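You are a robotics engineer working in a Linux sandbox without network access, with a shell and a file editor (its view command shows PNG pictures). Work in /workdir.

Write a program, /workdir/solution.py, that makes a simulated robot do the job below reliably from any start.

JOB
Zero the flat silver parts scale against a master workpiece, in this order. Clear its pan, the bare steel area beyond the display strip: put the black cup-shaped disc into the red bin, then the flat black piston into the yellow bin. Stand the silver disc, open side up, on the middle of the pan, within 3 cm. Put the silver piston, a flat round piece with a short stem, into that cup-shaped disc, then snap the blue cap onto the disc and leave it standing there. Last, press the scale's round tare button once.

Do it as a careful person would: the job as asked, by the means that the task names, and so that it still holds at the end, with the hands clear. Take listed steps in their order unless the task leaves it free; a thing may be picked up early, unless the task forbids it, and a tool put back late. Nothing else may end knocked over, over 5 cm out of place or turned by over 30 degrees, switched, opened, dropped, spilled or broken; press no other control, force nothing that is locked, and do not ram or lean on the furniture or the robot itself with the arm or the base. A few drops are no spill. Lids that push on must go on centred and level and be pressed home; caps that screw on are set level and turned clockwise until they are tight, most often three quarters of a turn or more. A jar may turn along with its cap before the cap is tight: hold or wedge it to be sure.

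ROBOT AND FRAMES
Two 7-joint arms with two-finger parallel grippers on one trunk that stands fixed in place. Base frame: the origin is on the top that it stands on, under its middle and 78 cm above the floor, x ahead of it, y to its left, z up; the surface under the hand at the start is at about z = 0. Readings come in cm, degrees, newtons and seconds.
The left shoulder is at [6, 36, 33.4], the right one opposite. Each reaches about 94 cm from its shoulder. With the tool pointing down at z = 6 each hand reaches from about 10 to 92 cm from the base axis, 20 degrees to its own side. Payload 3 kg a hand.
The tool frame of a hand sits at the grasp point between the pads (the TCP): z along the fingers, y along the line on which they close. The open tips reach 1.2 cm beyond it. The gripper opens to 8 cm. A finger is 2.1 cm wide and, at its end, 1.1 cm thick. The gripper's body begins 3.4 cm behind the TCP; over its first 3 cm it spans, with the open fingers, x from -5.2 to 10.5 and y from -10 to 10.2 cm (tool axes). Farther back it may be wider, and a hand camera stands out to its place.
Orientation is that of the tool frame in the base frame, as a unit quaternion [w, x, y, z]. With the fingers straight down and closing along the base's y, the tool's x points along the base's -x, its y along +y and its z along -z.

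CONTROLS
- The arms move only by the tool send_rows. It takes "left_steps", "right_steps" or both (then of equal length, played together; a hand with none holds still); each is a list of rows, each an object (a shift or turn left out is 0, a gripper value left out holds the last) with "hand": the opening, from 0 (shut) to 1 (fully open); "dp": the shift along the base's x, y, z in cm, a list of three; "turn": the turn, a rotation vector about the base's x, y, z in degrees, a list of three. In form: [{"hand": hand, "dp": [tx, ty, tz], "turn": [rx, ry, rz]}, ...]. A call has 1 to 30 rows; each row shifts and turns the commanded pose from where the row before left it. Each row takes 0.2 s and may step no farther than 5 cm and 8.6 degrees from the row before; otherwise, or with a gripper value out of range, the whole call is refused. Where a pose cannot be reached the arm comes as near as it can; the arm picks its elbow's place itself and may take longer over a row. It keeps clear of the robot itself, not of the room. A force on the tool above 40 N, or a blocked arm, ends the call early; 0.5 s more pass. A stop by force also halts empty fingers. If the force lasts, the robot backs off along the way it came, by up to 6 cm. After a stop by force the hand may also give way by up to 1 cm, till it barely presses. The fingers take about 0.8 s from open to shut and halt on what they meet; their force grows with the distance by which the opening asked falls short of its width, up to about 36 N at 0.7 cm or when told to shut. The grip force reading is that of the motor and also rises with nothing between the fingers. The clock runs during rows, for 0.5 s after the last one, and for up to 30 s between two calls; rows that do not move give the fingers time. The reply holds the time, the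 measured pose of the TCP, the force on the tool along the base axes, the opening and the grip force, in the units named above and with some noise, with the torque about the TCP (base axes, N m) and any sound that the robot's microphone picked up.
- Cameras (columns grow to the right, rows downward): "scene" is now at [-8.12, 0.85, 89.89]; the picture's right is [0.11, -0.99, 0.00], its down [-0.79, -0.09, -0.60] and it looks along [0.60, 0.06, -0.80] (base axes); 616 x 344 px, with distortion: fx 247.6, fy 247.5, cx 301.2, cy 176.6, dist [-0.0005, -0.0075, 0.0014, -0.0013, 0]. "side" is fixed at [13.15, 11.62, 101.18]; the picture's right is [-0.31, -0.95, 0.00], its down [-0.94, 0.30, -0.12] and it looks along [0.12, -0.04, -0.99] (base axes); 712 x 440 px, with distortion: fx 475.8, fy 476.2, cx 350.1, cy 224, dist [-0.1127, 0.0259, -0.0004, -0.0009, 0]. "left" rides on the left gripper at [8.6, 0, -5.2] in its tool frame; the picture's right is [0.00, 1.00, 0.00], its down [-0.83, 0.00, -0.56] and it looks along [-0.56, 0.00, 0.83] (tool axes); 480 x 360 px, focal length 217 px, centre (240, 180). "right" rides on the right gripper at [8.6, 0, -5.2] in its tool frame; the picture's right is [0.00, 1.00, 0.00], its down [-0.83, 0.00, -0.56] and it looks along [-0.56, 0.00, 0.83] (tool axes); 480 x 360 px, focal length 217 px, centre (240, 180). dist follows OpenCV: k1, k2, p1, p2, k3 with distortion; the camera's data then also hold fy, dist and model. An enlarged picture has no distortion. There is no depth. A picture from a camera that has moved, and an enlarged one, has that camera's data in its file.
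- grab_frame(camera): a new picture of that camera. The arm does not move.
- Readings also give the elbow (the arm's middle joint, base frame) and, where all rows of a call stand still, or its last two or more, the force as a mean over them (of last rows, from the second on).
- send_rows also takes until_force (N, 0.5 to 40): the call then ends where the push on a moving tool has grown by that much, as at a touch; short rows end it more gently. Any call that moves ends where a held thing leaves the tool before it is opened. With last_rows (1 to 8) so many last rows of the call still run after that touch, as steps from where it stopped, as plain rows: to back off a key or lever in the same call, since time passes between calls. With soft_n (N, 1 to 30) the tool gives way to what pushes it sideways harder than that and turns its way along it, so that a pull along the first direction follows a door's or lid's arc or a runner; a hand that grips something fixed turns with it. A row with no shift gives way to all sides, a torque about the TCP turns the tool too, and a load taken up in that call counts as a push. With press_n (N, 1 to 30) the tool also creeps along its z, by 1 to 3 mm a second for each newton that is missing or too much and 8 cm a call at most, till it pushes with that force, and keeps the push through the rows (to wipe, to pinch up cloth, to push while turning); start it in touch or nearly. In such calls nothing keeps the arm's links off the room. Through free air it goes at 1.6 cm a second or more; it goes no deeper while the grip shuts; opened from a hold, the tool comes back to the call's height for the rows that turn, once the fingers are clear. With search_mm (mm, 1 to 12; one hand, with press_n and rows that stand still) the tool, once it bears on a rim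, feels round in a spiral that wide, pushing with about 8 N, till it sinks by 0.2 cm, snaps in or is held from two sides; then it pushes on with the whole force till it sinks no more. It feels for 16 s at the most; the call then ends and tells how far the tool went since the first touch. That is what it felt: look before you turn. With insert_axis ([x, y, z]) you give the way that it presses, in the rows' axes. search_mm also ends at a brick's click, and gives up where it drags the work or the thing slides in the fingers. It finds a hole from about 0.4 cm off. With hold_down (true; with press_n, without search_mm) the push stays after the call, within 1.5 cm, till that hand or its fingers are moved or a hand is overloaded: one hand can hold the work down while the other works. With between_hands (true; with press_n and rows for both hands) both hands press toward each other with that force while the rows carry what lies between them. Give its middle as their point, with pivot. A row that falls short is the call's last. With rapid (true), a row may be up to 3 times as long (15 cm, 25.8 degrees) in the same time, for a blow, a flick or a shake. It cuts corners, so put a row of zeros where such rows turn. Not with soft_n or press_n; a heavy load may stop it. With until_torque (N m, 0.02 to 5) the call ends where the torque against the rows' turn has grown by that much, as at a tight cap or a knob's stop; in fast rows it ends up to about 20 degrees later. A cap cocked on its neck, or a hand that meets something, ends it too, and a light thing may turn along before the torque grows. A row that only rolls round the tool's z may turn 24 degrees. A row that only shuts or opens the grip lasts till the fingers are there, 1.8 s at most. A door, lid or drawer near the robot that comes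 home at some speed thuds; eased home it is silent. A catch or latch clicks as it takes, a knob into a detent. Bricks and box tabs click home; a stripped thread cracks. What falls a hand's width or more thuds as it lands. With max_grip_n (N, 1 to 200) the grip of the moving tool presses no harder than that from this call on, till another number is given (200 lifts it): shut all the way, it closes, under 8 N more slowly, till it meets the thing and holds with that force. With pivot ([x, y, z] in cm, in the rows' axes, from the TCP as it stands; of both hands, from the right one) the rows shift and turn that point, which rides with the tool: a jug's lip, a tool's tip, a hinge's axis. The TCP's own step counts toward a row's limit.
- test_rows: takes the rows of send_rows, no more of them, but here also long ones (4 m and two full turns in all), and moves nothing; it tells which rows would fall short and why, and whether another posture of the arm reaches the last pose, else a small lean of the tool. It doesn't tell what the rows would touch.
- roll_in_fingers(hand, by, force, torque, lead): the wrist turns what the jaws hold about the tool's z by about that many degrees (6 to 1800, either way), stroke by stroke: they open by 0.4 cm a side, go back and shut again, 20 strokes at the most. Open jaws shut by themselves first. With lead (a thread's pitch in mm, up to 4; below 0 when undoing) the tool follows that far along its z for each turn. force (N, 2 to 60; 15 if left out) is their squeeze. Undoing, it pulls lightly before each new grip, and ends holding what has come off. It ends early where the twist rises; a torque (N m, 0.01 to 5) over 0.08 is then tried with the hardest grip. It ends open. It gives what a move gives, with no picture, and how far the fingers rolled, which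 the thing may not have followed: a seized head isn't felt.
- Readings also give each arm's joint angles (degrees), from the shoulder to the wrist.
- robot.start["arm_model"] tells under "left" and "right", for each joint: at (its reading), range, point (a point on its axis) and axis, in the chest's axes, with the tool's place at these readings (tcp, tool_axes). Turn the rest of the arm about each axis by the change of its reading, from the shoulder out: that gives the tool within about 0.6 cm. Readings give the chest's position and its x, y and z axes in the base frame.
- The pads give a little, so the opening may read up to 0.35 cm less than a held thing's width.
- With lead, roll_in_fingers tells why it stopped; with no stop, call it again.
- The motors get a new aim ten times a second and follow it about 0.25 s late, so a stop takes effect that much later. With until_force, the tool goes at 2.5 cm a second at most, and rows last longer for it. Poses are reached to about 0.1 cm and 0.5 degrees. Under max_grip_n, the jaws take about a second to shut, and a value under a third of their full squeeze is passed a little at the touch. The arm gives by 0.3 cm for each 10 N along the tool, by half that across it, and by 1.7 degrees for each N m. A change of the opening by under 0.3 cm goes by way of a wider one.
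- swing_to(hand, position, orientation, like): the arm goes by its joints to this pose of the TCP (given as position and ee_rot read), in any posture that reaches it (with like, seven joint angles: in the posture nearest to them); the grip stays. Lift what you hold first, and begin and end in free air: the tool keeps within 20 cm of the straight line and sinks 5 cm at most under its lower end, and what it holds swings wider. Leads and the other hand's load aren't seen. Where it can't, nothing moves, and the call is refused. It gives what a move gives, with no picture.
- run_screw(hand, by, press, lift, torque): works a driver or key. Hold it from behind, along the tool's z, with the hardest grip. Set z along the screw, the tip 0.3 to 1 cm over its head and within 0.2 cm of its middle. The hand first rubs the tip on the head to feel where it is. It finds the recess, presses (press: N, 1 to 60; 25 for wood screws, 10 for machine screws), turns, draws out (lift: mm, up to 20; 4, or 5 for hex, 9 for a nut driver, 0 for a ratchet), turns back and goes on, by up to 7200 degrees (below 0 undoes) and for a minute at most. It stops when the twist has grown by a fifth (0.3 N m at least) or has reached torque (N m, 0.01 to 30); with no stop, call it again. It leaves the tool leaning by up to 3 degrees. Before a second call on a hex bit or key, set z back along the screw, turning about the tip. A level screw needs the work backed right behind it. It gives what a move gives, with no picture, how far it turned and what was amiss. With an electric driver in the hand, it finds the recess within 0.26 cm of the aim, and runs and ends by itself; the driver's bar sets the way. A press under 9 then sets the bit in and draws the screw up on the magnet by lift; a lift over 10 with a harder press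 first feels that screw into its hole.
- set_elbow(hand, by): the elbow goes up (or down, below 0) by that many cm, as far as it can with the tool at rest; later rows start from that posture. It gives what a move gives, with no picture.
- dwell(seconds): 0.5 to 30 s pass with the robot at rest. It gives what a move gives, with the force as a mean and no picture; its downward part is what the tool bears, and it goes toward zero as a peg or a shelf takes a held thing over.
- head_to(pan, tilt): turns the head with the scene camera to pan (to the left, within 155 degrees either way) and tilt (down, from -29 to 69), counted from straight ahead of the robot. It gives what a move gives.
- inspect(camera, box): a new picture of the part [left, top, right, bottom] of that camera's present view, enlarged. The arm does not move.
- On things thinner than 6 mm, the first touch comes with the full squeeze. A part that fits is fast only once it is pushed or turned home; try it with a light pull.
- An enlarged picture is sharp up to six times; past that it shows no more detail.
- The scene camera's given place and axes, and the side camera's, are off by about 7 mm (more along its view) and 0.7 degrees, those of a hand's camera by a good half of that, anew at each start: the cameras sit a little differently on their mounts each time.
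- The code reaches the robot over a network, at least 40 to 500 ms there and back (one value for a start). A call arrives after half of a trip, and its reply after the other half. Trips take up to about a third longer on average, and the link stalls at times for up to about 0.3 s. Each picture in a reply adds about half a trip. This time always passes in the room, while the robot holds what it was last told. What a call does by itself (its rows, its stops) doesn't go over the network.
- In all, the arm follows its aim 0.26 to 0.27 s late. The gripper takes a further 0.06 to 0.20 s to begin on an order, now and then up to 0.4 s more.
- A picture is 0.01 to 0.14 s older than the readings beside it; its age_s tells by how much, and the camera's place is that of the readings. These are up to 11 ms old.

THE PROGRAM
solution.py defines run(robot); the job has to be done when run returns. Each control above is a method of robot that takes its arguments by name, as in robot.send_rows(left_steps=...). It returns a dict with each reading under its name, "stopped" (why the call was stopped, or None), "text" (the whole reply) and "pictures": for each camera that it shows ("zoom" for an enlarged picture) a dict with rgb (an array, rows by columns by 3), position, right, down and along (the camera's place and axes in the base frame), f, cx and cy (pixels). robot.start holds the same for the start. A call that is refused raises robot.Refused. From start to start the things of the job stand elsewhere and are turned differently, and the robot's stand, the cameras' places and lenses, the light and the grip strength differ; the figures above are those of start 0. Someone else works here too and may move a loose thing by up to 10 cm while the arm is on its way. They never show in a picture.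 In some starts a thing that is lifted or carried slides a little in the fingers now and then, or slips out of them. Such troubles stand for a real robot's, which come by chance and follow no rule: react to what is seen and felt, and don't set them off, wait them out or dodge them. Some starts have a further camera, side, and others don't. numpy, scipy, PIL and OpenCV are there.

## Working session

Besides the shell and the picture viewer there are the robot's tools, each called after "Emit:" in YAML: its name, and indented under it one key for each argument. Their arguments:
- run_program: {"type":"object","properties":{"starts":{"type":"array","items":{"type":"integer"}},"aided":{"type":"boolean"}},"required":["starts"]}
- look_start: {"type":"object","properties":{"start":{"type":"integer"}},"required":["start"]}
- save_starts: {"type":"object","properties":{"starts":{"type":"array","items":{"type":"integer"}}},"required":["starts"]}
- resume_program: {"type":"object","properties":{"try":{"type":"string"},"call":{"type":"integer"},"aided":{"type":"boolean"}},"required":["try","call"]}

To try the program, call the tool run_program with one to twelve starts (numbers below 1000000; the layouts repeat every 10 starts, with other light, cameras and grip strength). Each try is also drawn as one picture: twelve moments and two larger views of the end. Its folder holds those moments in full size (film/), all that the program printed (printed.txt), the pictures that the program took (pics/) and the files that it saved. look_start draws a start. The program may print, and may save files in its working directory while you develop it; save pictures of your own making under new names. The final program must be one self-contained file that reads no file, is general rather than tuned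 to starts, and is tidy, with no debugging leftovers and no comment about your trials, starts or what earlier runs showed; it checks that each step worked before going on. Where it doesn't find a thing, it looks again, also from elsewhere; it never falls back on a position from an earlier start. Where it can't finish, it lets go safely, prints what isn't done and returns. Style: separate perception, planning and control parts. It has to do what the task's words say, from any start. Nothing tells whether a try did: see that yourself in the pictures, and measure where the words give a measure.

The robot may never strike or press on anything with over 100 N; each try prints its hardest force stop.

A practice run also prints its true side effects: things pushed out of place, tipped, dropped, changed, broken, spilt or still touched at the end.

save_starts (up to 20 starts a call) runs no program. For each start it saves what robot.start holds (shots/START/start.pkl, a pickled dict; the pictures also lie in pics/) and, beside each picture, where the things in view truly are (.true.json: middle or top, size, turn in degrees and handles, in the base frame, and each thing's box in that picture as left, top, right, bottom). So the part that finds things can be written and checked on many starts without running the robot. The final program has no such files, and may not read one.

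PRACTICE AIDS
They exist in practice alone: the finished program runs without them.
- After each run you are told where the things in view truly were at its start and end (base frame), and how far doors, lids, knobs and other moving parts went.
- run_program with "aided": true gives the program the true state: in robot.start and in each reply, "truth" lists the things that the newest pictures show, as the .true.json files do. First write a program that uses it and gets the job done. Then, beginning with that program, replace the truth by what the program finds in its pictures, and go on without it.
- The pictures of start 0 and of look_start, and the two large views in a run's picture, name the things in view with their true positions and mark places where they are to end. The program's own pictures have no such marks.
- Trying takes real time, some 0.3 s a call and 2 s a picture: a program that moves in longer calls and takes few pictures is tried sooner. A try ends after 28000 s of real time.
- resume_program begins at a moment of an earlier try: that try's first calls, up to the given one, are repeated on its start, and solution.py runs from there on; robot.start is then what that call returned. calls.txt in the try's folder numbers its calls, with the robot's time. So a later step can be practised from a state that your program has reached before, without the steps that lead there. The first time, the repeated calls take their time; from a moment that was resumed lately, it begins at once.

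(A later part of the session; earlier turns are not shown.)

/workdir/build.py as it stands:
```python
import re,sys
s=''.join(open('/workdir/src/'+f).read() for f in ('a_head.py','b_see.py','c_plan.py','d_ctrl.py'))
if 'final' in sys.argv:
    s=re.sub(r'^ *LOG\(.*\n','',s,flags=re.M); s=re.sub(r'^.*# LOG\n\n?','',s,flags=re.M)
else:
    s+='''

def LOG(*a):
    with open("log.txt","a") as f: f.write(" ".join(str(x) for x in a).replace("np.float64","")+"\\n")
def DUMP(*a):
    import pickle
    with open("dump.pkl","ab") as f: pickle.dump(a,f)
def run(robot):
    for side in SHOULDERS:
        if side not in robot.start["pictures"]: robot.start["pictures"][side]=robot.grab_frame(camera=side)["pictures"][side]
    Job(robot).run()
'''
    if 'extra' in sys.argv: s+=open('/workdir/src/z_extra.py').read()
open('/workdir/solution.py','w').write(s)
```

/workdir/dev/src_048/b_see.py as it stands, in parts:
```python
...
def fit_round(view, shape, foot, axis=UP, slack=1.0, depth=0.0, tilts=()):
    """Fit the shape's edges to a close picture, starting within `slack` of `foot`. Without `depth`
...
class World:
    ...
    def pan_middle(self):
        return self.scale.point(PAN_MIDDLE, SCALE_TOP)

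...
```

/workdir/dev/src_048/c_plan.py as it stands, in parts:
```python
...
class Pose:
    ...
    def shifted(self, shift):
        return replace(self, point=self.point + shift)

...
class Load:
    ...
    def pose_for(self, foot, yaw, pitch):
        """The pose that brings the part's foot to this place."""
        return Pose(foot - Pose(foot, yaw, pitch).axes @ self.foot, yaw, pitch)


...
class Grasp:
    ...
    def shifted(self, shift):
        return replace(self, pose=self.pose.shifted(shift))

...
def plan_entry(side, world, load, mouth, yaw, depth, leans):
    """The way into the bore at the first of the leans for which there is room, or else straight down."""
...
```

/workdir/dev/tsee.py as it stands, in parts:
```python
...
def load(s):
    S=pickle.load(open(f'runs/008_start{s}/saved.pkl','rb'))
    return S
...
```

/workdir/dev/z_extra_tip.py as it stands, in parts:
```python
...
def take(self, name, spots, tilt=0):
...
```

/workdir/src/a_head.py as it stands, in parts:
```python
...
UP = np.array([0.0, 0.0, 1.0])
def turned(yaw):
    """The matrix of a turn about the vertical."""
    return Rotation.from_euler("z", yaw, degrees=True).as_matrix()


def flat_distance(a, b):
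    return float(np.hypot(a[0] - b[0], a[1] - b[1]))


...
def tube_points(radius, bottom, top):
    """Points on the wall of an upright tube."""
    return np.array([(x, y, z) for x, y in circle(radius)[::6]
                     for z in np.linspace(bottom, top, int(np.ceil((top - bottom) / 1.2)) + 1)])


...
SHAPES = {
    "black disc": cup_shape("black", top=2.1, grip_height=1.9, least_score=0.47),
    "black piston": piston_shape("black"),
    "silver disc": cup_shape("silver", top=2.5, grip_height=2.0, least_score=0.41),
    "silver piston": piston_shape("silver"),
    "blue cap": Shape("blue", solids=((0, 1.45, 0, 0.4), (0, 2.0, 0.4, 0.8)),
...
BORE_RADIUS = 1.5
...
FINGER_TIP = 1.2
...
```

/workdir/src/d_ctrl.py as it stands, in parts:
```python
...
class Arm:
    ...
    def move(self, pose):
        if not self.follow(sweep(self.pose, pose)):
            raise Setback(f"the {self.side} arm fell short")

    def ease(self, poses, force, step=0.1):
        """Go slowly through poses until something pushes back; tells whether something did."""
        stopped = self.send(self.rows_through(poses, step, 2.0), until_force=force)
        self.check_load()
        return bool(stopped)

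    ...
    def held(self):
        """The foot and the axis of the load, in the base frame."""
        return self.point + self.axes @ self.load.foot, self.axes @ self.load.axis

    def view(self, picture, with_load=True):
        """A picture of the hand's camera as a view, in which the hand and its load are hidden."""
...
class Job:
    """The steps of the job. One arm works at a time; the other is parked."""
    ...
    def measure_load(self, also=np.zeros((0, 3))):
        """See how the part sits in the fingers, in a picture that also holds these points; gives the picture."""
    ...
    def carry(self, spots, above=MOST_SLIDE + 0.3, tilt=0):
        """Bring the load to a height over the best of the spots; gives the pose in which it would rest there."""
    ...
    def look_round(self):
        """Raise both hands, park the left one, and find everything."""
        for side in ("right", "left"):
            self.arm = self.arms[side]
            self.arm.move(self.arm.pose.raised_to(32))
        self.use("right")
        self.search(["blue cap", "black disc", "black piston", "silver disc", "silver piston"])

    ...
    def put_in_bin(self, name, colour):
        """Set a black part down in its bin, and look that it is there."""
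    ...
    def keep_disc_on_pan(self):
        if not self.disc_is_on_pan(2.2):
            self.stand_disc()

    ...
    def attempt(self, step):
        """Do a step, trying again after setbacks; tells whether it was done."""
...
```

View /workdir/dev/ends_052.png

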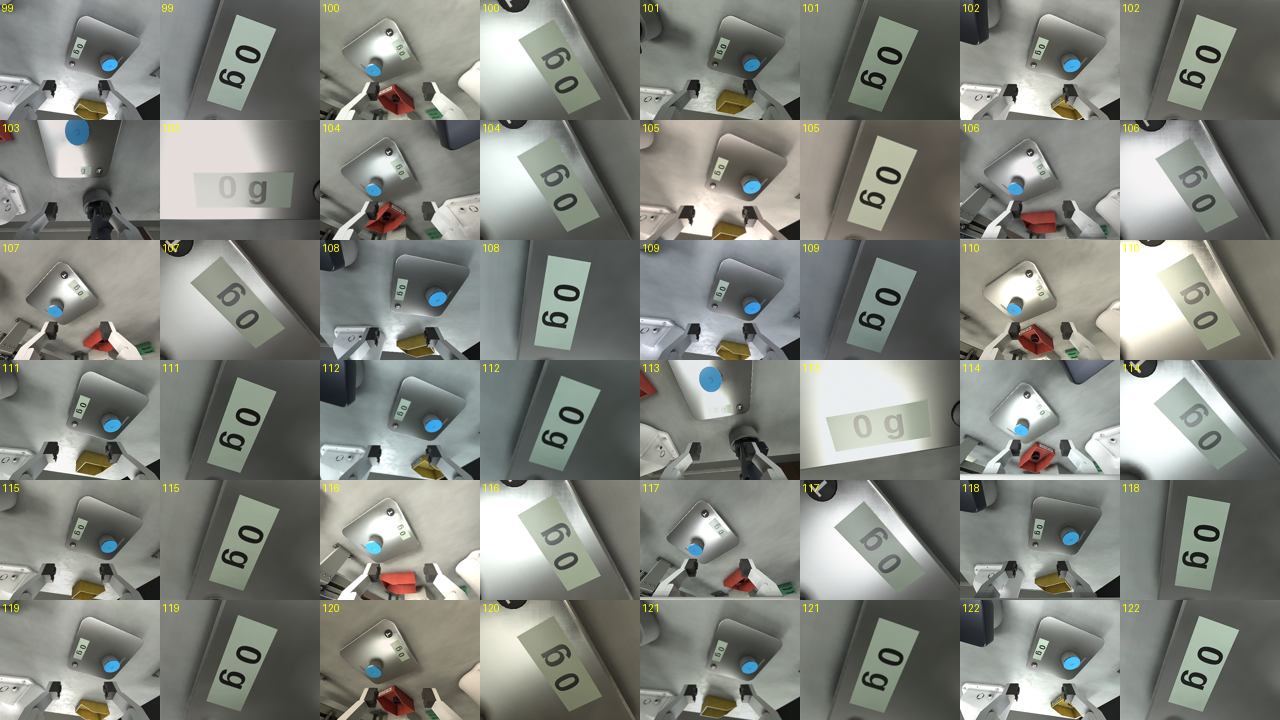

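```bash
cd /workdir; grep -v "^J" runs/052_start122/log.txt | grep -E "^(calibrated|gripped silver|load silver p|cup|entry|sight silver|seated|plan silver)" | cut -c1-170; echo; grep -v "^J" runs/049_start107/log.txt | grep -E "^(calibrated|gripped silver|load silver p|cup|entry|seated|plan silver)" | cut -c1-170; grep -n "def plan_entry" -A42 src/c_plan.py
```

```text
sight silver disc [15.8  9.6  0. ] -> [15.75  9.58  0.17] 0.73
sight silver piston [35.9 -1.5  0. ] -> [35.77 -1.48  0.32] 0.77
calibrated silver disc right [-0.21 -0.2   0.38] [ 0.45  0.32 -0.21] [0.09 0.08 0.1  0.09 0.12 0.13 0.15]
plan silver disc ('right', Pose(point=array([15.70839019,  9.63210685,  2.        ]), yaw=(60.0), pitch=(-5.0)), 5.8)
sight silver disc [15.71  9.63  0.  ] -> [15.48  9.46 -0.07] 0.62
sight silver disc [15.46  9.42  0.  ] -> [15.48  9.48 -0.04] 0.6
gripped silver disc 3.84 [ 0.09 -0.03  0.  ]
sight silver disc [23.32 -4.68  1.8 ] -> [23.31 -4.71  1.72] 0.7
plan silver piston ('right', Pose(point=array([35.88646296, -1.49259279,  2.05694717]), yaw=(0.0), pitch=(-5.0)), 2.6)
sight silver piston [35.89 -1.49  0.  ] -> [ 3.548e+01 -1.480e+00 -2.000e-02] 0.65
sight silver piston [35.47 -1.48  0.  ] -> [ 3.552e+01 -1.490e+00 -3.000e-02] 0.68
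gripped silver piston 0.66 [-0.02 -0.13  0.04]
load silver piston [ 0.04 -0.05  0.  ] 0.2 0.76
cup [ 0.026 -0.01  -0.   ] 0.66
entry silver piston -20 [ 0.19  0.48 -0.06] stopped in row 23 
load silver piston [ 0.02  0.   -0.  ] 0.9 0.76
cup [0.216 0.518 0.   ] 0.69
entry silver piston -20 [ 0.35  0.28 -0.1 ] stopped in row 25 
load silver piston [ 0.01 -0.01  0.02] 0.2 0.77
cup [0.393 0.369 0.   ] 0.63
entry silver piston -20 [ 0.34  0.35 -0.04] stopped in row 26 
load silver piston [-0.    0.02 -0.03] 0.6 0.78
cup [0.365 0.363 0.   ] 0.68
entry silver piston -20 [ 0.19  0.4  -0.1 ] stopped in row 23 
load silver piston [-0.01 -0.03  0.02] 0.1 0.78
cup [0.243 0.417 0.   ] 0.65
entry silver piston -20 [ 0.2   0.29 -0.13] stopped in row 25 
load silver piston [ 0.01  0.01 -0.04] 0.2 0.78
cup [0.201 0.316 0.   ] 0.69
entry silver piston -20 [ 0.44  0.48 -0.48] None
sight silver disc [25.17 -2.28  1.8 ] -> [25.15 -2.26  1.78] 0.69
plan silver disc ('right', Pose(point=array([25.13590086, -2.27008705,  3.8       ]), yaw=(60.0), pitch=(-5.0)), 5.8)
sight silver disc [25.14 -2.27  1.8 ] -> [25.13 -2.24  1.74] 0.67
sight silver disc [25.12 -2.27  1.8 ] -> [25.16 -2.22  1.77] 0.57
gripped silver disc 3.84 [-0.04 -0.03  0.03]
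sight silver disc [23.28 -4.83  1.8 ] -> [23.23 -4.95  1.73] 0.61
seated [ 0.01 -0.01  0.  ] 0.57
cup [-0.019  0.003 -0.   ] 0.53
entry blue cap -10 [ 0.08  0.59 -0.4 ] None
calibrated blue cap left [-0.05 -0.08  0.19] [-0.03 -0.12 -0.01] [0.09 0.14 0.12 0.07 0.14 0.21 0.08]

calibrated black disc right [ 0.24  0.04 -0.29] [-0.28 -0.25  0.25] [0.02 0.16 0.05 0.11 0.05 0.04 0.03]
plan silver disc ('right', Pose(point=array([34.66419828, 14.18680298,  2.        ]), yaw=(70.0), pitch=(0.0)), 5.8)
gripped silver disc 3.92 [ 0.01  0.01 -0.01]
plan silver piston ('right', Pose(point=array([46.95325382,  9.44985379,  2.05694717]), yaw=(0.0), pitch=(5.0)), 2.6)
gripped silver piston 0.7 [-0.12 -0.01 -0.04]
load silver piston [ 0.05  0.12 -0.06] 0.2 0.72
cup [-0.011  0.007 -0.   ] 0.58
entry silver piston -20 [ 0.29  0.07 -0.15] stopped in row 24 
load silver piston [ 0.02 -0.03 -0.01] 0.5 0.72
cup [0.376 0.032 0.   ] 0.62
entry silver piston -20 [ 0.41 -0.02 -0.08] stopped in row 23 
load silver piston [0.01 0.03 0.01] 0.5 0.71
cup [0.473 0.001 0.   ] 0.63
entry silver piston 20 [-0.46 -0.06 -0.59] None
seated [-0.  0. -0.] 0.54
cup [-0.013 -0.02   0.   ] 0.53
entry blue cap 10 [-0.1  -0.34 -0.3 ] None
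314:def plan_entry(side, world, load, mouth, yaw, depth, leans):
315-    """The way into the bore at the first of the leans for which there is room, or else straight down."""
316-    def cost(lean):
317-        """A large lean is best, and one that draws the cup toward the pan's middle."""
318-        outward = np.sign(lean) * turned(yaw)[:, 0] @ (world.pan_middle() - mouth)
319-        return -abs(lean) + 0.05 * abs(load.upright_pitch + lean) + 0.5 * outward
320-
321-    obstacles, points = Obstacles(world, world.parts_at(mouth)), tool_points(side, load.width)
322-    for lean in sorted(leans, key=cost):
323-        way = entry_way(load, mouth, yaw, depth, lean)
324-        most_strain = strain(side, way[-1]) + 2
325-        if all(strain(side, pose) < most_strain and obstacles.gaps(pose, points).min() > 0.2 for pose in way):
326-            return way
327-    return entry_way(load, mouth, yaw, depth, 0)
328-
329-
330-def plan_press(world, point, opening, side_costs):
331-    """The arm and the pose with which the shut fingertips, or one of the open ones, best rest on a point."""
332-    def resting(yaw, pitch):
333-        tip = (0, -opening / 2 - 0.55, FINGER_TIP) if opening else (0.9 * np.clip(pitch / 10, -1, 1), 0, FINGER_TIP)
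334-        return Pose(point - Pose(point, yaw, pitch).axes @ tip, yaw, pitch)
335-
336-    obstacles, most_lean = Obstacles(world, world.parts_at(point)), 5 if opening else 15
337-    plans = [(*best_stance(side, obstacles, tool_points(side, opening),
338-                           [(cost + 0.3 * abs(pitch), resting(yaw, pitch))
339-                            for yaw in headings(side, point) for pitch in range(-most_lean, most_lean + 1, 5)]), side)
340-             for side, cost in side_costs.items()]
341-    _, pose, side = min(plans, key=lambda plan: plan[0])
342-    return side, pose
343-
344-
345-def plan_look(side, world, point, yaw, opening, distance=HOVER + 2):
346-    """A free pose from which the hand's camera sees a point from near by, with about this yaw."""
347-    options = [(0.03 * abs(heading - yaw) + 0.1 * abs(pitch) + 0.3 * more,
348-                Pose(point, heading, pitch).backed(distance + more))
349-               for heading in headings(side, point) for pitch in (0, -15, 15) for more in (0, 4, 8, 14)]
350-    return best_stance(side, Obstacles(world), tool_points(side, opening), options, approach=(0, 3, 6))[1]
351-
352-
353-def plan_survey(side, world, vantage):
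354-    """A free pose near a vantage point from which the hand's camera looks down on the table, or None."""
355-    options = [(0.1 * abs(pitch + 15) + 0.02 * abs(yaw) + 0.2 * abs(dx) + 0.2 * abs(dy),
356-                Pose(np.add(vantage, (dx, dy, 0.0)), yaw, pitch))
```

```bash
cd /workdir; grep -n "def entry_way" -A24 src/c_plan.py; for d in runs/04[569]_* runs/052_* runs/032_* runs/028_*; do n=$(grep -c "^entry silver" $d/log.txt); m=$(grep -c "^entry blue" $d/log.txt); if [ $n -gt 1 -o $m -gt 1 ]; then echo $d $n $m; fi; done; grep -E "^(J|entry|load silver p)" runs/052_start122/log.txt | grep -B3 -A1 "^entry silver" | cut -c1-120 | head -24; grep -n "inspect" runs/052_start122/calls.txt | tail -22 | tr '\n' ' '; ls runs/052_start122/pics/*zoom*.png | tail -22 | tr '\n' ' '
```

```text
298:def entry_way(load, mouth, yaw, depth, lean):
299-    """Poses that lead a load into the bore of a loose cup. A close fit is entered at a lean: its low
300-    edge dips in and draws the cup along, which centres it, and only then is it set upright and sunk."""
301-    toward = -np.sign(lean) * turned(yaw)[:, 0]
302-
303-    def pose(ahead, below, angle):
304-        """With the low edge so far ahead of the mouth's middle, and so far below it."""
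305-        cos, sin = np.cos(np.radians(angle)), abs(np.sin(np.radians(angle)))
306-        foot = mouth + (ahead - BORE_RADIUS * cos) * toward + (BORE_RADIUS * sin - below) * UP
307-        return load.pose_for(foot, yaw, load.upright_pitch + angle)
308-
309-    dip = 0.08 + 0.008 * abs(lean)
310-    inward = [pose(0.9, dip, lean), pose(1.75, dip, lean), pose(2.0, dip, 0)] if lean else []
311-    return [pose(0.9, -0.6, lean), *inward, pose(2.0, depth, 0)]
312-
313-
314-def plan_entry(side, world, load, mouth, yaw, depth, leans):
315-    """The way into the bore at the first of the leans for which there is room, or else straight down."""
316-    def cost(lean):
317-        """A large lean is best, and one that draws the cup toward the pan's middle."""
318-        outward = np.sign(lean) * turned(yaw)[:, 0] @ (world.pan_middle() - mouth)
319-        return -abs(lean) + 0.05 * abs(load.upright_pitch + lean) + 0.5 * outward
320-
321-    obstacles, points = Obstacles(world, world.parts_at(mouth)), tool_points(side, load.width)
322-    for lean in sorted(leans, key=cost):
runs/045_start77 2 1
runs/046_start88 2 1
runs/046_start91 2 1
runs/049_start107 3 1
runs/052_start122 6 1
runs/032_start66 2 1
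runs/032_start72 3 1
runs/028_start54 2 1
runs/028_start57 1 7
runs/028_start62 3 1
load silver piston [ 0.04 -0.05  0.  ] 0.2 0.76
J right [6, 19, 48, 147, -10, 45, 25] [23.5, -4.5, 7.3]
J right [10, 15, 45, 155, -17, 26, 31] [23.7, -4.1, 6.3]
entry silver piston -20 [ 0.19  0.48 -0.06] stopped in row 23 
J right [7, 12, 49, 156, -13, 27, 28] [23.8, -4.1, 7.5]
--
load silver piston [ 0.02  0.   -0.  ] 0.9 0.76
J right [7, 19, 48, 146, -10, 44, 25] [23.6, -4.0, 7.3]
J right [13, 14, 42, 156, -21, 21, 35] [23.9, -3.8, 6.3]
entry silver piston -20 [ 0.35  0.28 -0.1 ] stopped in row 25 
J right [10, 11, 46, 157, -17, 22, 32] [24.0, -3.7, 7.4]
--
load silver piston [ 0.01 -0.01  0.02] 0.2 0.77
J right [9, 19, 47, 146, -10, 45, 25] [24.0, -3.6, 7.4]
J right [13, 14, 41, 155, -21, 22, 34] [24.3, -3.4, 6.4]
entry silver piston -20 [ 0.34  0.35 -0.04] stopped in row 26 
J right [11, 11, 44, 156, -17, 22, 31] [24.4, -3.4, 7.5]
--
load silver piston [-0.    0.02 -0.03] 0.6 0.78
J right [10, 19, 46, 145, -11, 45, 25] [24.5, -3.3, 7.4]
J right [13, 16, 42, 153, -18, 26, 32] [24.6, -2.9, 6.3]
entry silver piston -20 [ 0.19  0.4  -0.1 ] stopped in row 23 
J right [11, 13, 45, 154, -14, 27, 29] [24.6, -2.9, 7.5]
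--
141:141 260.6 s inspect 147:147 272.8 s inspect 154:154 287.6 s inspect 160:160 293.0 s inspect 162:162 296.1 s inspect 167:167 304.2 s inspect 175:175 315.9 s inspect 177:177 316.6 s inspect 182:182 323.5 s inspect 184:184 327.1 s inspect 189:189 336.9 s inspect 196:196 350.5 s inspect 207:207 368.8 s inspect 218:218 398.5 s inspect 221:221 404.1 s inspect 224:224 407.6 s inspect 227:227 413.5 s inspect 230:230 419.4 s inspect 233:233 422.7 s inspect 236:236 428.7 s inspect 239:239 433.0 s inspect 249:249 452.0 s inspect runs/052_start122/pics/170_zoom.png runs/052_start122/pics/176_zoom.png runs/052_start122/pics/184_zoom.png runs/052_start122/pics/191_zoom.png runs/052_start122/pics/193_zoom.png runs/052_start122/pics/198_zoom.png runs/052_start122/pics/207_zoom.png runs/052_start122/pics/209_zoom.png runs/052_start122/pics/214_zoom.png runs/052_start122/pics/217_zoom.png runs/052_start122/pics/222_zoom.png runs/052_start122/pics/230_zoom.png runs/052_start122/pics/242_zoom.png runs/052_start122/pics/254_zoom.png runs/052_start122/pics/257_zoom.png runs/052_start122/pics/260_zoom.png runs/052_start122/pics/264_zoom.png runs/052_start122/pics/267_zoom.png runs/052_start122/pics/270_zoom.png runs/052_start122/pics/273_zoom.png runs/052_start122/pics/277_zoom.png runs/052_start122/pics/287_zoom.png 
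```

```bash
cd /workdir; cat > src/z_extra.py <<'E'

VARIANTS = {"A": (1.75, 2.0, 2.0, 0.0), "B": (1.65, 2.25, 2.35, 0.0), "C": (1.65, 2.25, 2.35, 0.1), "D": (1.6, 2.45, 2.6, 0.0)}
V = ["A"]
def entry_way(load, mouth, yaw, depth, lean):
    toward = -np.sign(lean) * turned(yaw)[:, 0]
    a1, a2, a3, more = VARIANTS[V[0]]
    def pose(ahead, below, angle):
        cos, sin = np.cos(np.radians(angle)), abs(np.sin(np.radians(angle)))
        foot = mouth + (ahead - BORE_RADIUS * cos) * toward + (BORE_RADIUS * sin - below) * UP
        return load.pose_for(foot, yaw, load.upright_pitch + angle)
    dip = 0.08 + 0.008 * abs(lean) + more
    inward = [pose(0.9, dip, lean), pose(a1, dip, lean), pose(a2, dip, 0)] if lean else []
    return [pose(0.9, -0.6, lean), *inward, pose(a3, depth, 0)]

def trials(self):
    world, disc, name, depth = self.world, SHAPES["silver disc"], "silver piston", 0.6
    def spots():
        return [(0.0, world.parts["silver disc"] + disc.height * UP)]
    self.keep_disc_on_pan()
    self.take(name, spots)
    arm = self.arm
    while len(RESULT) < 32:
        V[0] = "ABCD"[len(RESULT) % 4]
        pose, cup = self.carry(spots()), world.parts["silver disc"]
        picture = self.measure_load(also=cup + tube_points(2.6, 2, 2.5))
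        seen = fit_round(arm.view(picture), disc, cup, slack=1.2)
        world.parts["silver disc"], mouth = seen.foot, seen.foot + disc.height * UP
        far = flat_distance(mouth, world.pan_middle()) > 2.5
        way = plan_entry(arm.side, world, arm.load, mouth, pose.yaw, depth, (20, -20, 15, -15, 10, -10))
        arm.move(way[0])
        blocked = arm.ease(way, 3.5, step=0.14)
        foot = arm.held()[0]
        fingers_allow = arm.load.foot @ -arm.load.axis - FINGER_TIP + 0.05
        ok = mouth[2] - foot[2] > (0.55 if blocked else 0.3) * min(depth, fingers_allow)
        RESULT.append((V[0], ok, blocked))
        LOG("trial", V[0], ok, round(way[0].pitch - way[-1].pitch), (foot - mouth).round(2), arm.readings["stopped"] and arm.readings["stopped"][:18])
        if ok:
            arm.move(arm.pose.shifted(0.12 * UP))
            arm.ease([arm.pose.shifted((world.pan_middle() - foot) * [1, 1, 0])], 6, step=0.2)
        world.parts["silver disc"] = np.r_[arm.held()[0][:2], cup[2]]
        arm.ease([arm.pose.shifted(1.2 * UP)], 10, step=0.3)
RESULT = []
def run(robot):
    job = Job(robot)
    for step in (job.look_round, lambda: job.put_in_bin("black disc", "red"), lambda: job.put_in_bin("black piston", "yellow"), job.stand_disc, lambda: trials(job)):
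        job.attempt(step)
    print({v: "".join("X" if not ok else "b" if b else "." for w, ok, b in RESULT if w == v) for v in VARIANTS})
E
python build.py extra
```

```text
(no output)
```

Emit:
run_program:
  starts: [122,107,88,91,72]
  aided: true

```text
start 122: the program ran to its end; ended at 737 s after 464 calls; force stops 0; side effects: none; picture: runs/053_start122/film.png
truly, at the start (base frame, cm): disc middle [26.4, -9.1, 2.9], turned 82.0 degrees; rejects bin middle [28.5, 18.9, 2.5], turned -75.0 degrees; piston middle [24.3, -2.6, 2.6], turned -93.0 degrees; pistons bin middle [39.5, -29.2, 2.5], turned 172.0 degrees; disc middle [15.5, 9.5, 1.3], turned 166.0 degrees; parts scale pan top [23.3, -4.8, 1.8], turned -90.0 degrees; piston middle [35.5, -1.4, 0.8], turned -10.0 degrees; parts scale tare button middle [15.3, -10.0, 1.9], slid to -0.0 (shut 0.0, open 0.2); disc middle [46.4, 11.1, 16.1], turned 0.0 degrees; pallet plate middle [49.5, 4.8, 13.0], turned 0.0 degrees; emergency stop middle [39.0, 39.9, 8.1], slid to 0.0 (shut 0.0, open 0.8); conveyor stop button middle [33.2, 39.9, 6.0], slid to -0.0 (shut 0.0, open 0.4); cap middle [32.0, -16.8, 0.4], turned 0.0 degrees
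truly, at the end (base frame, cm): disc middle [28.9, 19.2, 1.4], turned 63.0 degrees; rejects bin middle [28.5, 18.9, 2.5], turned -75.0 degrees; piston middle [41.6, -29.9, 1.1], turned -113.0 degrees; pistons bin middle [39.5, -29.2, 2.5], turned 172.0 degrees; disc middle [23.5, -4.5, 3.1], turned 155.0 degrees; parts scale pan top [23.3, -4.8, 1.8], turned -90.0 degrees; piston middle [23.5, -4.4, 3.1], turned 35.0 degrees; parts scale tare button middle [15.3, -10.0, 1.9], slid to -0.0 (shut 0.0, open 0.2); pallet plate middle [49.5, 4.8, 13.0], turned 0.0 degrees; disc middle [46.4, 11.1, 16.1], turned 0.0 degrees
truly, parts that move: parts scale tare button slides from 0 (shut) to 2 (open) mm: -0 at the start, -0 to -0 on the way, -0 at the end; emergency stop slides from 0 (shut) to 8 (open) mm: 0 at the start, 0 to 0 on the way, 0 at the end; conveyor stop button slides from 0 (shut) to 4 (open) mm: -0 at the start, -0 to -0 on the way, -0 at the end; pallet gate slides from 0 (shut) to 24 (open) mm: 0 at the start, 0 to 0 on the way, 0 at the end; destination switch turns from -45 (shut) to 45 (open) degrees: -45 at the start, -45 to -45 on the way, -45 at the end; main switch turns from 0 (shut) to 90 (open) degrees: 90 at the start, 90 to 90 on the way, 90 at the end; belt speed dial turns from -45 (shut) to 45 (open) degrees: 0 at the start, 0 to 0 on the way, 0 at the end; conveyor start button slides from 0 (shut) to 4 (open) mm: -0 at the start, -0 to -0 on the way, -0 at the end
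Setback: the silver disc was not where it had been seen.
Setback: the silver piston slipped out of the fingers.
Setback: the silver piston slipped out of the fingers.
Setback: there is no room to pick up the tipped silver piston.
Setback: cannot find the silver piston.
Setback: the fingers did not get hold of the silver piston.
Setback: cannot find the silver piston.
{'A': '..', 'B': '.', 'C': '.', 'D': '.'}

start 107: the program ran to its end; ended at 821 s after 423 calls; force stops 0; side effects: piston is still touched; picture: runs/053_start107/film.png
truly, at the start (base frame, cm): disc middle [40.8, 1.3, 2.9], turned -11.0 degrees; rejects bin middle [38.3, 28.0, 2.5], turned 21.0 degrees; piston middle [37.0, 6.8, 2.6], turned -168.0 degrees; pistons bin middle [47.9, -24.4, 2.5], turned 166.0 degrees; disc middle [34.9, 14.4, 1.3], turned 76.0 degrees; parts scale pan top [36.7, 1.1, 1.8], turned -90.0 degrees; piston middle [47.3, 9.6, 0.8], turned 2.0 degrees; parts scale tare button middle [28.7, -4.1, 1.9], slid to -0.0 (shut 0.0, open 0.2); disc middle [56.4, 11.1, 16.1], turned 0.0 degrees; pallet plate middle [59.5, 4.8, 13.0], turned 0.0 degrees; emergency stop middle [49.0, 39.9, 8.1], slid to 0.0 (shut 0.0, open 0.8); conveyor stop button middle [43.2, 39.9, 6.0], slid to -0.0 (shut 0.0, open 0.4); conveyor start button middle [43.2, 43.8, 6.0], slid to -0.0 (shut 0.0, open 0.4); belt speed dial middle [44.1, 48.5, 6.4], turned to 0.0 degrees (shut -45.0, open 45.0); main switch middle [49.6, 55.3, 6.4], turned to 90.0 degrees (shut 0.0, open 90.0); destination switch middle [44.3, 55.3, 6.4], turned to -45.0 degrees (shut -45.0, open 45.0)
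truly, at the end (base frame, cm): disc middle [37.9, 27.9, 1.4], turned 10.0 degrees; rejects bin middle [38.3, 28.0, 2.5], turned 21.0 degrees; piston middle [47.8, -24.2, 1.1], turned -171.0 degrees; pistons bin middle [47.9, -24.4, 2.5], turned 166.0 degrees; disc middle [36.6, 1.3, 3.1], turned 66.0 degrees; parts scale pan top [36.7, 1.1, 1.8], turned -90.0 degrees; piston middle [36.6, 1.2, 5.7], turned 6.0 degrees; parts scale tare button middle [28.7, -4.1, 1.9], slid to -0.0 (shut 0.0, open 0.2); parts scale middle [34.9, 1.1, 0.9], turned -90.0 degrees; cap middle [45.4, -11.0, 0.4], turned 0.0 degrees; disc middle [56.4, 11.1, 16.1], turned 0.0 degrees; pallet plate middle [59.5, 4.8, 13.0], turned 0.0 degrees; pallet gate middle [47.1, 65.0, 13.5], slid to 0.0 (shut 0.0, open 2.4); destination switch middle [44.3, 55.3, 6.4], turned to -45.0 degrees (shut -45.0, open 45.0); belt speed dial middle [44.1, 48.5, 6.4], turned to 0.0 degrees (shut -45.0, open 45.0); main switch middle [49.6, 55.3, 6.4], turned to 90.0 degrees (shut 0.0, open 90.0)
truly, parts that move: parts scale tare button slides from 0 (shut) to 2 (open) mm: -0 at the start, -0 to -0 on the way, -0 at the end; emergency stop slides from 0 (shut) to 8 (open) mm: 0 at the start, 0 to 0 on the way, 0 at the end; conveyor stop button slides from 0 (shut) to 4 (open) mm: -0 at the start, -0 to -0 on the way, -0 at the end; conveyor start button slides from 0 (shut) to 4 (open) mm: -0 at the start, -0 to -0 on the way, -0 at the end; belt speed dial turns from -45 (shut) to 45 (open) degrees: 0 at the start, 0 to 0 on the way, 0 at the end; main switch turns from 0 (shut) to 90 (open) degrees: 90 at the start, 90 to 90 on the way, 90 at the end; destination switch turns from -45 (shut) to 45 (open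) degrees: -45 at the start, -45 to -45 on the way, -45 at the end; pallet gate slides from 0 (shut) to 24 (open) mm: 0 at the start, 0 to 0 on the way, 0 at the end
Setback: the silver piston was no longer under the fingers.
Setback: the hand met something on its way to the silver piston.
Setback: the hand met something on its way to the silver piston.
{'A': '.X......', 'B': '...b.b..', 'C': '....b...', 'D': '........'}

start 88: the program ran to its end; ended at 1032 s after 559 calls; force stops 0; side effects: piston is still touched; picture: runs/053_start88/film.png
truly, at the start (base frame, cm): disc middle [22.1, -13.1, 2.9], turned 97.0 degrees; rejects bin middle [23.7, 18.7, 2.5], turned -157.0 degrees; piston middle [23.3, -4.4, 2.6], turned 0.0 degrees; pistons bin middle [27.2, -35.9, 2.5], turned -140.0 degrees; disc middle [14.9, 6.4, 1.3], turned 97.0 degrees; parts scale pan top [23.3, -7.9, 1.8], turned -90.0 degrees; piston middle [39.8, 0.6, 0.8], turned 28.0 degrees; parts scale tare button middle [15.3, -13.1, 1.9], slid to -0.0 (shut 0.0, open 0.2); pallet plate middle [49.5, 4.8, 13.0], turned 0.0 degrees; disc middle [46.4, 11.1, 16.1], turned 0.0 degrees; cap middle [32.0, -20.0, 0.4], turned 0.0 degrees
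truly, at the end (base frame, cm): disc middle [24.1, 18.4, 1.4], turned 147.0 degrees; rejects bin middle [23.7, 18.7, 2.5], turned -157.0 degrees; piston middle [28.7, -34.7, 1.1], turned 41.0 degrees; pistons bin middle [27.2, -35.9, 2.5], turned -140.0 degrees; disc middle [23.2, -7.9, 3.1], turned 68.0 degrees; parts scale pan top [23.3, -7.9, 1.8], turned -90.0 degrees; piston middle [23.2, -7.8, 5.9], turned -22.0 degrees; parts scale tare button middle [15.3, -13.1, 1.9], slid to -0.0 (shut 0.0, open 0.2); parts scale middle [21.5, -7.9, 0.9], turned -90.0 degrees; cap middle [32.0, -20.0, 0.4], turned 0.0 degrees; pallet plate middle [49.5, 4.8, 13.0], turned 0.0 degrees; disc middle [46.4, 11.1, 16.1], turned 0.0 degrees
truly, parts that move: parts scale tare button slides from 0 (shut) to 2 (open) mm: -0 at the start, -0 to -0 on the way, -0 at the end; destination switch turns from -45 (shut) to 45 (open) degrees: -45 at the start, -45 to -45 on the way, -45 at the end; main switch turns from 0 (shut) to 90 (open) degrees: 90 at the start, 90 to 90 on the way, 90 at the end; belt speed dial turns from -45 (shut) to 45 (open) degrees: 0 at the start, 0 to 0 on the way, 0 at the end; emergency stop slides from 0 (shut) to 8 (open) mm: 0 at the start, 0 to 0 on the way, 0 at the end; conveyor start button slides from 0 (shut) to 4 (open) mm: -0 at the start, -0 to -0 on the way, -0 at the end; conveyor stop button slides from 0 (shut) to 4 (open) mm: -0 at the start, -0 to -0 on the way, -0 at the end
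Setback: there is no room to put the black piston down.
Setback: the left hand did not get to its place.
{'A': '.....X..', 'B': '.X......', 'C': '........', 'D': '........'}

start 91: the program ran to its end; ended at 1501 s after 814 calls; force stops 0; side effects: none; picture: runs/053_start91/film.png
truly, at the start (base frame, cm): disc middle [26.0, -6.3, 2.9], turned 133.0 degrees; rejects bin middle [30.3, 30.7, 2.5], turned 11.0 degrees; piston middle [30.8, 4.4, 2.6], turned 67.0 degrees; pistons bin middle [35.9, -24.0, 2.5], turned -4.0 degrees; disc middle [24.5, 16.5, 1.3], turned -167.0 degrees; parts scale pan top [28.3, -0.5, 1.8], turned -90.0 degrees; piston middle [39.4, 4.1, 0.8], turned -43.0 degrees; parts scale tare button middle [20.3, -5.7, 1.9], slid to -0.0 (shut 0.0, open 0.2); disc middle [51.4, 16.1, 16.1], turned 0.0 degrees; pallet plate middle [54.5, 9.8, 13.0], turned 0.0 degrees; emergency stop middle [44.0, 44.9, 8.1], slid to 0.0 (shut 0.0, open 0.8); cap middle [37.0, -12.5, 0.4], turned 0.0 degrees; conveyor stop button middle [38.2, 44.9, 6.0], slid to -0.0 (shut 0.0, open 0.4); conveyor start button middle [38.2, 48.8, 6.0], slid to -0.0 (shut 0.0, open 0.4); belt speed dial middle [39.1, 53.5, 6.4], turned to 0.0 degrees (shut -45.0, open 45.0)
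truly, at the end (base frame, cm): disc middle [31.1, 31.0, 1.4], turned 172.0 degrees; rejects bin middle [30.3, 30.7, 2.5], turned 11.0 degrees; piston middle [36.9, -25.5, 1.1], turned 38.0 degrees; pistons bin middle [35.9, -24.0, 2.5], turned -4.0 degrees; disc middle [28.2, -0.5, 3.1], turned -175.0 degrees; parts scale pan top [28.3, -0.5, 1.8], turned -90.0 degrees; piston middle [28.3, -0.5, 3.1], turned -54.0 degrees; parts scale tare button middle [20.3, -5.7, 1.9], slid to -0.0 (shut 0.0, open 0.2); pallet plate middle [54.5, 9.8, 13.0], turned 0.0 degrees; pallet gate middle [42.1, 70.0, 13.5], slid to 0.0 (shut 0.0, open 2.4); disc middle [51.4, 16.1, 16.1], turned 0.0 degrees; destination switch middle [39.3, 60.3, 6.4], turned to -45.0 degrees (shut -45.0, open 45.0); belt speed dial middle [39.1, 53.5, 6.4], turned to 0.0 degrees (shut -45.0, open 45.0); main switch middle [44.6, 60.3, 6.4], turned to 90.0 degrees (shut 0.0, open 90.0); conveyor start button middle [38.2, 48.8, 6.0], slid to -0.0 (shut 0.0, open 0.4); emergency stop middle [44.0, 44.9, 8.1], slid to 0.0 (shut 0.0, open 0.8)
truly, parts that move: parts scale tare button slides from 0 (shut) to 2 (open) mm: -0 at the start, -0 to -0 on the way, -0 at the end; emergency stop slides from 0 (shut) to 8 (open) mm: 0 at the start, 0 to 0 on the way, 0 at the end; conveyor stop button slides from 0 (shut) to 4 (open) mm: -0 at the start, -0 to -0 on the way, -0 at the end; conveyor start button slides from 0 (shut) to 4 (open) mm: -0 at the start, -0 to -0 on the way, -0 at the end; belt speed dial turns from -45 (shut) to 45 (open) degrees: 0 at the start, 0 to 0 on the way, 0 at the end; pallet gate slides from 0 (shut) to 24 (open) mm: 0 at the start, 0 to 0 on the way, 0 at the end; destination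 switch turns from -45 (shut) to 45 (open) degrees: -45 at the start, -45 to -45 on the way, -45 at the end; main switch turns from 0 (shut) to 90 (open) degrees: 90 at the start, 90 to 90 on the way, 90 at the end
Setback: the black piston slipped out of the fingers.
Setback: the silver piston slipped out of the fingers.
Setback: cannot find the silver piston.
Setback: cannot find the silver piston.
Setback: cannot find the silver piston.
Setback: cannot find the silver piston.
Setback: cannot find the silver piston.
{'A': '........', 'B': '........', 'C': '...X....', 'D': '.......'}

start 72: the program ran to its end; ended at 738 s after 368 calls; force stops 0; side effects: piston is still touched; picture: runs/053_start72/film.png
truly, at the start (base frame, cm): disc middle [26.4, -9.1, 2.9], turned 82.0 degrees; rejects bin middle [28.5, 18.9, 2.5], turned -75.0 degrees; piston middle [24.3, -2.6, 2.6], turned -93.0 degrees; pistons bin middle [39.5, -29.2, 2.5], turned 172.0 degrees; disc middle [15.5, 9.5, 1.3], turned 166.0 degrees; parts scale pan top [23.3, -4.8, 1.8], turned -90.0 degrees; piston middle [35.5, -1.4, 0.8], turned -10.0 degrees; parts scale tare button middle [15.3, -10.0, 1.9], slid to -0.0 (shut 0.0, open 0.2); disc middle [46.4, 11.1, 16.1], turned 0.0 degrees; pallet plate middle [49.5, 4.8, 13.0], turned 0.0 degrees; emergency stop middle [39.0, 39.9, 8.1], slid to 0.0 (shut 0.0, open 0.8); cap middle [32.0, -16.8, 0.4], turned 0.0 degrees; conveyor stop button middle [33.2, 39.9, 6.0], slid to -0.0 (shut 0.0, open 0.4); conveyor start button middle [33.2, 43.8, 6.0], slid to -0.0 (shut 0.0, open 0.4)
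truly, at the end (base frame, cm): disc middle [28.2, 19.6, 1.4], turned 62.0 degrees; rejects bin middle [28.5, 18.9, 2.5], turned -75.0 degrees; piston middle [39.3, -29.3, 1.1], turned -94.0 degrees; pistons bin middle [39.5, -29.2, 2.5], turned 172.0 degrees; disc middle [23.2, -4.6, 3.1], turned 155.0 degrees; parts scale pan top [23.3, -4.8, 1.8], turned -90.0 degrees; piston middle [23.3, -4.6, 5.8], turned 35.0 degrees; parts scale tare button middle [15.3, -10.0, 1.9], slid to -0.0 (shut 0.0, open 0.2); parts scale middle [21.5, -4.8, 0.9], turned -90.0 degrees; cap middle [32.0, -16.8, 0.4], turned 0.0 degrees; pallet plate middle [49.5, 4.8, 13.0], turned 0.0 degrees; disc middle [46.4, 11.1, 16.1], turned 0.0 degrees; pallet gate middle [37.1, 65.0, 13.5], slid to 0.0 (shut 0.0, open 2.4); destination switch middle [34.3, 55.3, 6.4], turned to -45.0 degrees (shut -45.0, open 45.0); main switch middle [39.6, 55.3, 6.4], turned to 90.0 degrees (shut 0.0, open 90.0); belt speed dial middle [34.1, 48.5, 6.4], turned to 0.0 degrees (shut -45.0, open 45.0)
truly, parts that move: parts scale tare button slides from 0 (shut) to 2 (open) mm: -0 at the start, -0 to -0 on the way, -0 at the end; emergency stop slides from 0 (shut) to 8 (open) mm: 0 at the start, 0 to 0 on the way, 0 at the end; conveyor stop button slides from 0 (shut) to 4 (open) mm: -0 at the start, -0 to -0 on the way, -0 at the end; conveyor start button slides from 0 (shut) to 4 (open) mm: -0 at the start, -0 to -0 on the way, -0 at the end; pallet gate slides from 0 (shut) to 24 (open) mm: 0 at the start, 0 to 0 on the way, 0 at the end; destination switch turns from -45 (shut) to 45 (open) degrees: -45 at the start, -45 to -45 on the way, -45 at the end; main switch turns from 0 (shut) to 90 (open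) degrees: 90 at the start, 90 to 90 on the way, 90 at the end; belt speed dial turns from -45 (shut) to 45 (open) degrees: 0 at the start, 0 to 0 on the way, 0 at the end
{'A': '...X....', 'B': '........', 'C': '.X.X....', 'D': '........'}
```

```bash
cd /workdir; grep -v "^J" runs/053_start107/log.txt | awk '/plan silver piston/{f=1} /^trial/{exit} f' | cut -c1-200 | head -30; echo; grep -v "^J" runs/053_start88/log.txt | awk '/plan black piston/{f=1} /plan silver disc/{exit} f' | grep -v "^TEST" | cut -c1-260 | sed -E 's/Pose\(point=array//g; s/([0-9]\.[0-9])[0-9]+/\1/g' | head -40; grep "^TEST" runs/053_start88/log.txt | sed -E 's/.*\(row [0-9]+: //' | cut -c1-60 | sort | uniq -c
```

```text
plan silver piston ('right', Pose(point=array([46.95471515,  9.4547558 ,  2.05694717]), yaw=(0.0), pitch=(5.0)), 2.6)
scale (35.1,1.2,0) 0.12 0.13
sight silver piston [46.95  9.45  0.  ] -> [4.731e+01 9.670e+00 1.000e-02] 0.62
sight silver piston [47.32  9.67  0.  ] -> [47.39  9.68  0.14] 0.02
SETBACK the silver piston was no longer under the fingers [46.85  9.54  9.1 ] 206.7
sight silver disc [36.53  1.35  1.8 ] -> [36.53  1.32  1.86] 0.61
follow yellow (47.9,-24.4,165) 0.81 0.0
scale (34.9,1.2,0) 0.62 0.62
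plan silver piston ('right', Pose(point=array([47.31664827,  9.67119273,  2.05694717]), yaw=(0.0), pitch=(5.0)), 2.6)
scale (35.0,1.3,0) 0.12 0.12
sight silver piston [47.32  9.67  0.  ] -> [48.24  9.64  0.64] 0.01
sight silver piston [42.32 18.17  0.  ] -> [42.3  18.28 -0.18] 0.79
survey ((47.31664826540283), (9.671192728147835), 24) (34.9,1.2,0) (59.2,4.8,0) {'red': (38.1,28.2,21), 'yellow': (47.9,-24.4,166)} {'blue cap': [45.1, -10.9, 0.0], 'black disc': [37.8, 28.0, 0.3], 'b
plan silver piston ('right', Pose(point=array([42.28950862, 18.23516659,  1.97      ]), yaw=(30.0), pitch=(0.0)), 2.6)
follow red (38.2,28.0,21) 1.0 0.0
scale (34.9,1.8,0) 0.08 0.07
sight silver piston [42.29 18.24  0.  ] -> [4.229e+01 1.822e+01 2.000e-02] 0.61
sight silver piston [42.3  18.23  0.  ] -> [4.226e+01 1.819e+01 2.000e-02] 0.72
SETBACK the hand met something on its way to the silver piston [42.21 18.29  9.02] 243.6
sight silver disc [36.56  1.32  1.8 ] -> [36.53  1.34  1.87] 0.7
follow red (38.3,28.2,21) 1.0 0.0
scale (34.9,1.2,0) 0.57 0.57
plan silver piston ('right', Pose(point=array([42.30062376, 18.23037068,  1.97      ]), yaw=(10.0), pitch=(0.0)), 2.6)
follow red (38.2,28.1,21) 0.98 0.0
scale (34.9,1.3,0) 0.11 0.09
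sight silver piston [42.3  18.23  0.  ] -> [4.226e+01 1.823e+01 3.000e-02] 0.65
sight silver piston [42.28 18.23  0.  ] -> [4.226e+01 1.823e+01 2.000e-02] 0.71
SETBACK the hand met something on its way to the silver piston [42.11 18.29  8.98] 266.3
sight silver disc [36.57  1.36  1.8 ] -> [36.52  1.35  1.82] 0.64
follow red (38.2,28.1,21) 0.54 0.0

plan black piston ('left', ([23.4, -4.6,  3.7      ]), yaw=(-70.0), pitch=(0.0)), 2.6)
calibrated blue cap left [ 0.1 -0.1  0.2] [ 0.    0.1 -0.1 ] [0.0 0.0 0.0 0.0 0.1 0.1 0.0]
follow yellow (30.3,-36.3,122) 0.6 0.0
scale (21.6,-7.8,0) 0.6 0.6
sight black piston [23.4 -4.6  1.8 ] -> [23.4 -4.3  1.7] 0.5
sight black piston [23.4  -4.3  1.8 ] -> [23.4  -4.3  1.7] 0.7
gripped black piston 0.6 [ 0.1  -0.0  0.0]
no way ([23.4, -4.3,  3.8]), yaw=(-70.1), pitch=(-0.0)) ([ 27.4, -36.1 ,   9.2]), yaw=(-50.0), pitch=(-0.0))
no way ([23.4, -4.3,  3.8]), yaw=(-70.1), pitch=(-0.0)) ([ 27.4, -36.1,   9.2]), yaw=(-30.0), pitch=(-0.0))
no way ([23.4, -4.3,  3.8]), yaw=(-70.1), pitch=(-0.0)) ([ 28.9, -34.9,   9.2]), yaw=(-80.0), pitch=(-0.0))
no way ([23.4, -4.3,  3.8]), yaw=(-70.1), pitch=(-0.0)) ([ 28.9 , -34.8,   9.2]), yaw=(-10.0), pitch=(-0.0))
no way ([23.4, -4.3,  3.8]), yaw=(-70.1), pitch=(-0.0)) ([ 28.8, -34.9,   9.2]), yaw=(-100.0), pitch=(-0.0))
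no way ([23.4, -4.3,  3.8]), yaw=(-70.1), pitch=(-0.0)) ([ 27.2, -36.0,   9.2]), yaw=(-200.0), pitch=(-0.0))
SETBACK there is no room to put the black piston down [23.4 -4.3  3.8] 239.7
set down [ 0.0 -0.0 -0.0] ([23.4, -4.3  ,  3.8]), yaw=(-70.0), pitch=(-0.0))
plan black piston ('left', ([23.4, -4.3,  3.9]), yaw=(-70.0), pitch=(10.0)), 2.6)
follow yellow (30.1,-36.2,301) 0.5 0.0
scale (21.5,-8.0,0) 0.6 0.6
sight black piston [23.4 -4.3  1.8 ] -> [23.6 -4.3  1.8] 0.6
sight black piston [23.6 -4.3  1.8 ] -> [23.6 -4.3  1.7] 0.6
gripped black piston 0.6 [-0.0 -0.0 -0.0]
follow yellow (28.1,-38.3,311) 0.7 0.0
scale (8.8,-20.9,-2) 0.0 0.0
bin pose ([ 28.9 , -34.8,   3.3 ]), yaw=(-30.0), pitch=(10.1)) left
set down [-0.2  0.2 -0.2] ([ 28.9 , -34.8,   3.3 ]), yaw=(-30.0), pitch=(10.1))
no way ([ 28.4, -34.3,   6.0]), yaw=(-30.2), pitch=(10.2)) ([ 27.3, -36.1,  15.        ]), yaw=(20.0), pitch=0)
SETBACK the left hand did not get to its place [ 28.4 -34.3   6.0] 354.8
follow yellow (27.2,-35.9,220) 0.9 0.0
scale (9.4,-20.9,-3) 0.0 0.0
sight black piston [ 28.6 -34.6   0.3 ] -> [ 28.7 -34.6   0.3] 0.6
      3 the arm would meet the other arm; short by 0.4 cm and 0.0 de
      2 the arm would meet the other arm; short by 0.4 cm and 3.0 de
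      3 the arm would meet the other arm; short by 0.5 cm and 0.0 de
      1 the arm would meet the other arm; short by 0.5 cm and 2.0 de
      2 the arm would meet the other arm; short by 0.5 cm and 4.0 de
      1 the arm would meet the other arm; short by 0.5 cm and 5.0 de
      4 the arm would meet the other arm; short by 0.6 cm and 0.0 de
      1 the arm would meet the other arm; short by 0.6 cm and 2.0 de
      1 the arm would meet the other arm; short by 0.8 cm and 3.0 de
      2 the arm would meet the other arm; short by 0.9 cm and 0.0 de
      1 the arm would meet the other arm; short by 0.9 cm and 3.0 de
      6 the arm would meet the other arm; short by 1.0 cm and 0.0 de
      2 the arm would meet the other arm; short by 1.0 cm and 1.0 de
      1 the arm would meet the other arm; short by 1.0 cm and 2.0 de
      2 the arm would meet the other arm; short by 1.0 cm and 4.0 de
      6 the arm would meet the other arm; short by 1.1 cm and 0.0 de
      3 the arm would meet the other arm; short by 1.1 cm and 1.0 de
      2 the arm would meet the other arm; short by 1.1 cm and 2.0 de
      1 the arm would meet the other arm; short by 1.1 cm and 5.0 de
     22 the arm would meet the other arm; short by 1.2 cm and 0.0 de
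     14 the arm would meet the other arm; short by 1.2 cm and 1.0 de
      3 the arm would meet the other arm; short by 1.2 cm and 2.0 de
      1 the arm would meet the other arm; short by 1.2 cm and 5.0 de
      2 the arm would meet the other arm; short by 1.3 cm and 0.0 de
      4 the arm would meet the other arm; short by 1.3 cm and 1.0 de
      2 the arm would meet the other arm; short by 1.3 cm and 2.0 de
      2 the arm would meet the other arm; short by 1.3 cm and 5.0 de
      1 the arm would meet the other arm; short by 1.4 cm and 1.0 de
      1 the arm would meet the other arm; short by 1.8 cm and 7.0 de
      4 the arm would meet the other arm; short by 1.9 cm and 0.0 de
      1 the arm would meet the other arm; short by 2.0 cm and 0.0 de
      4 the arm would meet the other arm; short by 2.1 cm and 0.0 de
      1 the arm would meet the other arm; short by 2.1 cm and 1.0 de
      5 the arm would meet the other arm; short by 2.2 cm and 0.0 de
      1 the arm would meet the other arm; short by 2.2 cm and 3.0 de
      5 the arm would meet the other arm; short by 2.3 cm and 0.0 de
      3 the arm would meet the other arm; short by 2.3 cm and 1.0 de
      1 the arm would meet the other arm; short by 2.3 cm and 10.0 d
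      2 the arm would meet the other arm; short by 2.3 cm and 2.0 de
      1 the arm would meet the other arm; short by 2.3 cm and 3.0 de
      2 the arm would meet the other arm; short by 2.3 cm and 5.0 de
      4 the arm would meet the other arm; short by 2.4 cm and 0.0 de
      5 the arm would meet the other arm; short by 2.4 cm and 1.0 de
      1 the arm would meet the other arm; short by 2.4 cm and 2.0 de
      1 the arm would meet the other arm; short by 2.4 cm and 5.0 de
      1 the arm would meet the other arm; short by 2.5 cm and 1.0 de
      1 the arm would meet the other arm; short by 2.5 cm and 3.0 de
      1 the arm would meet the other arm; short by 2.5 cm and 5.0 de
```

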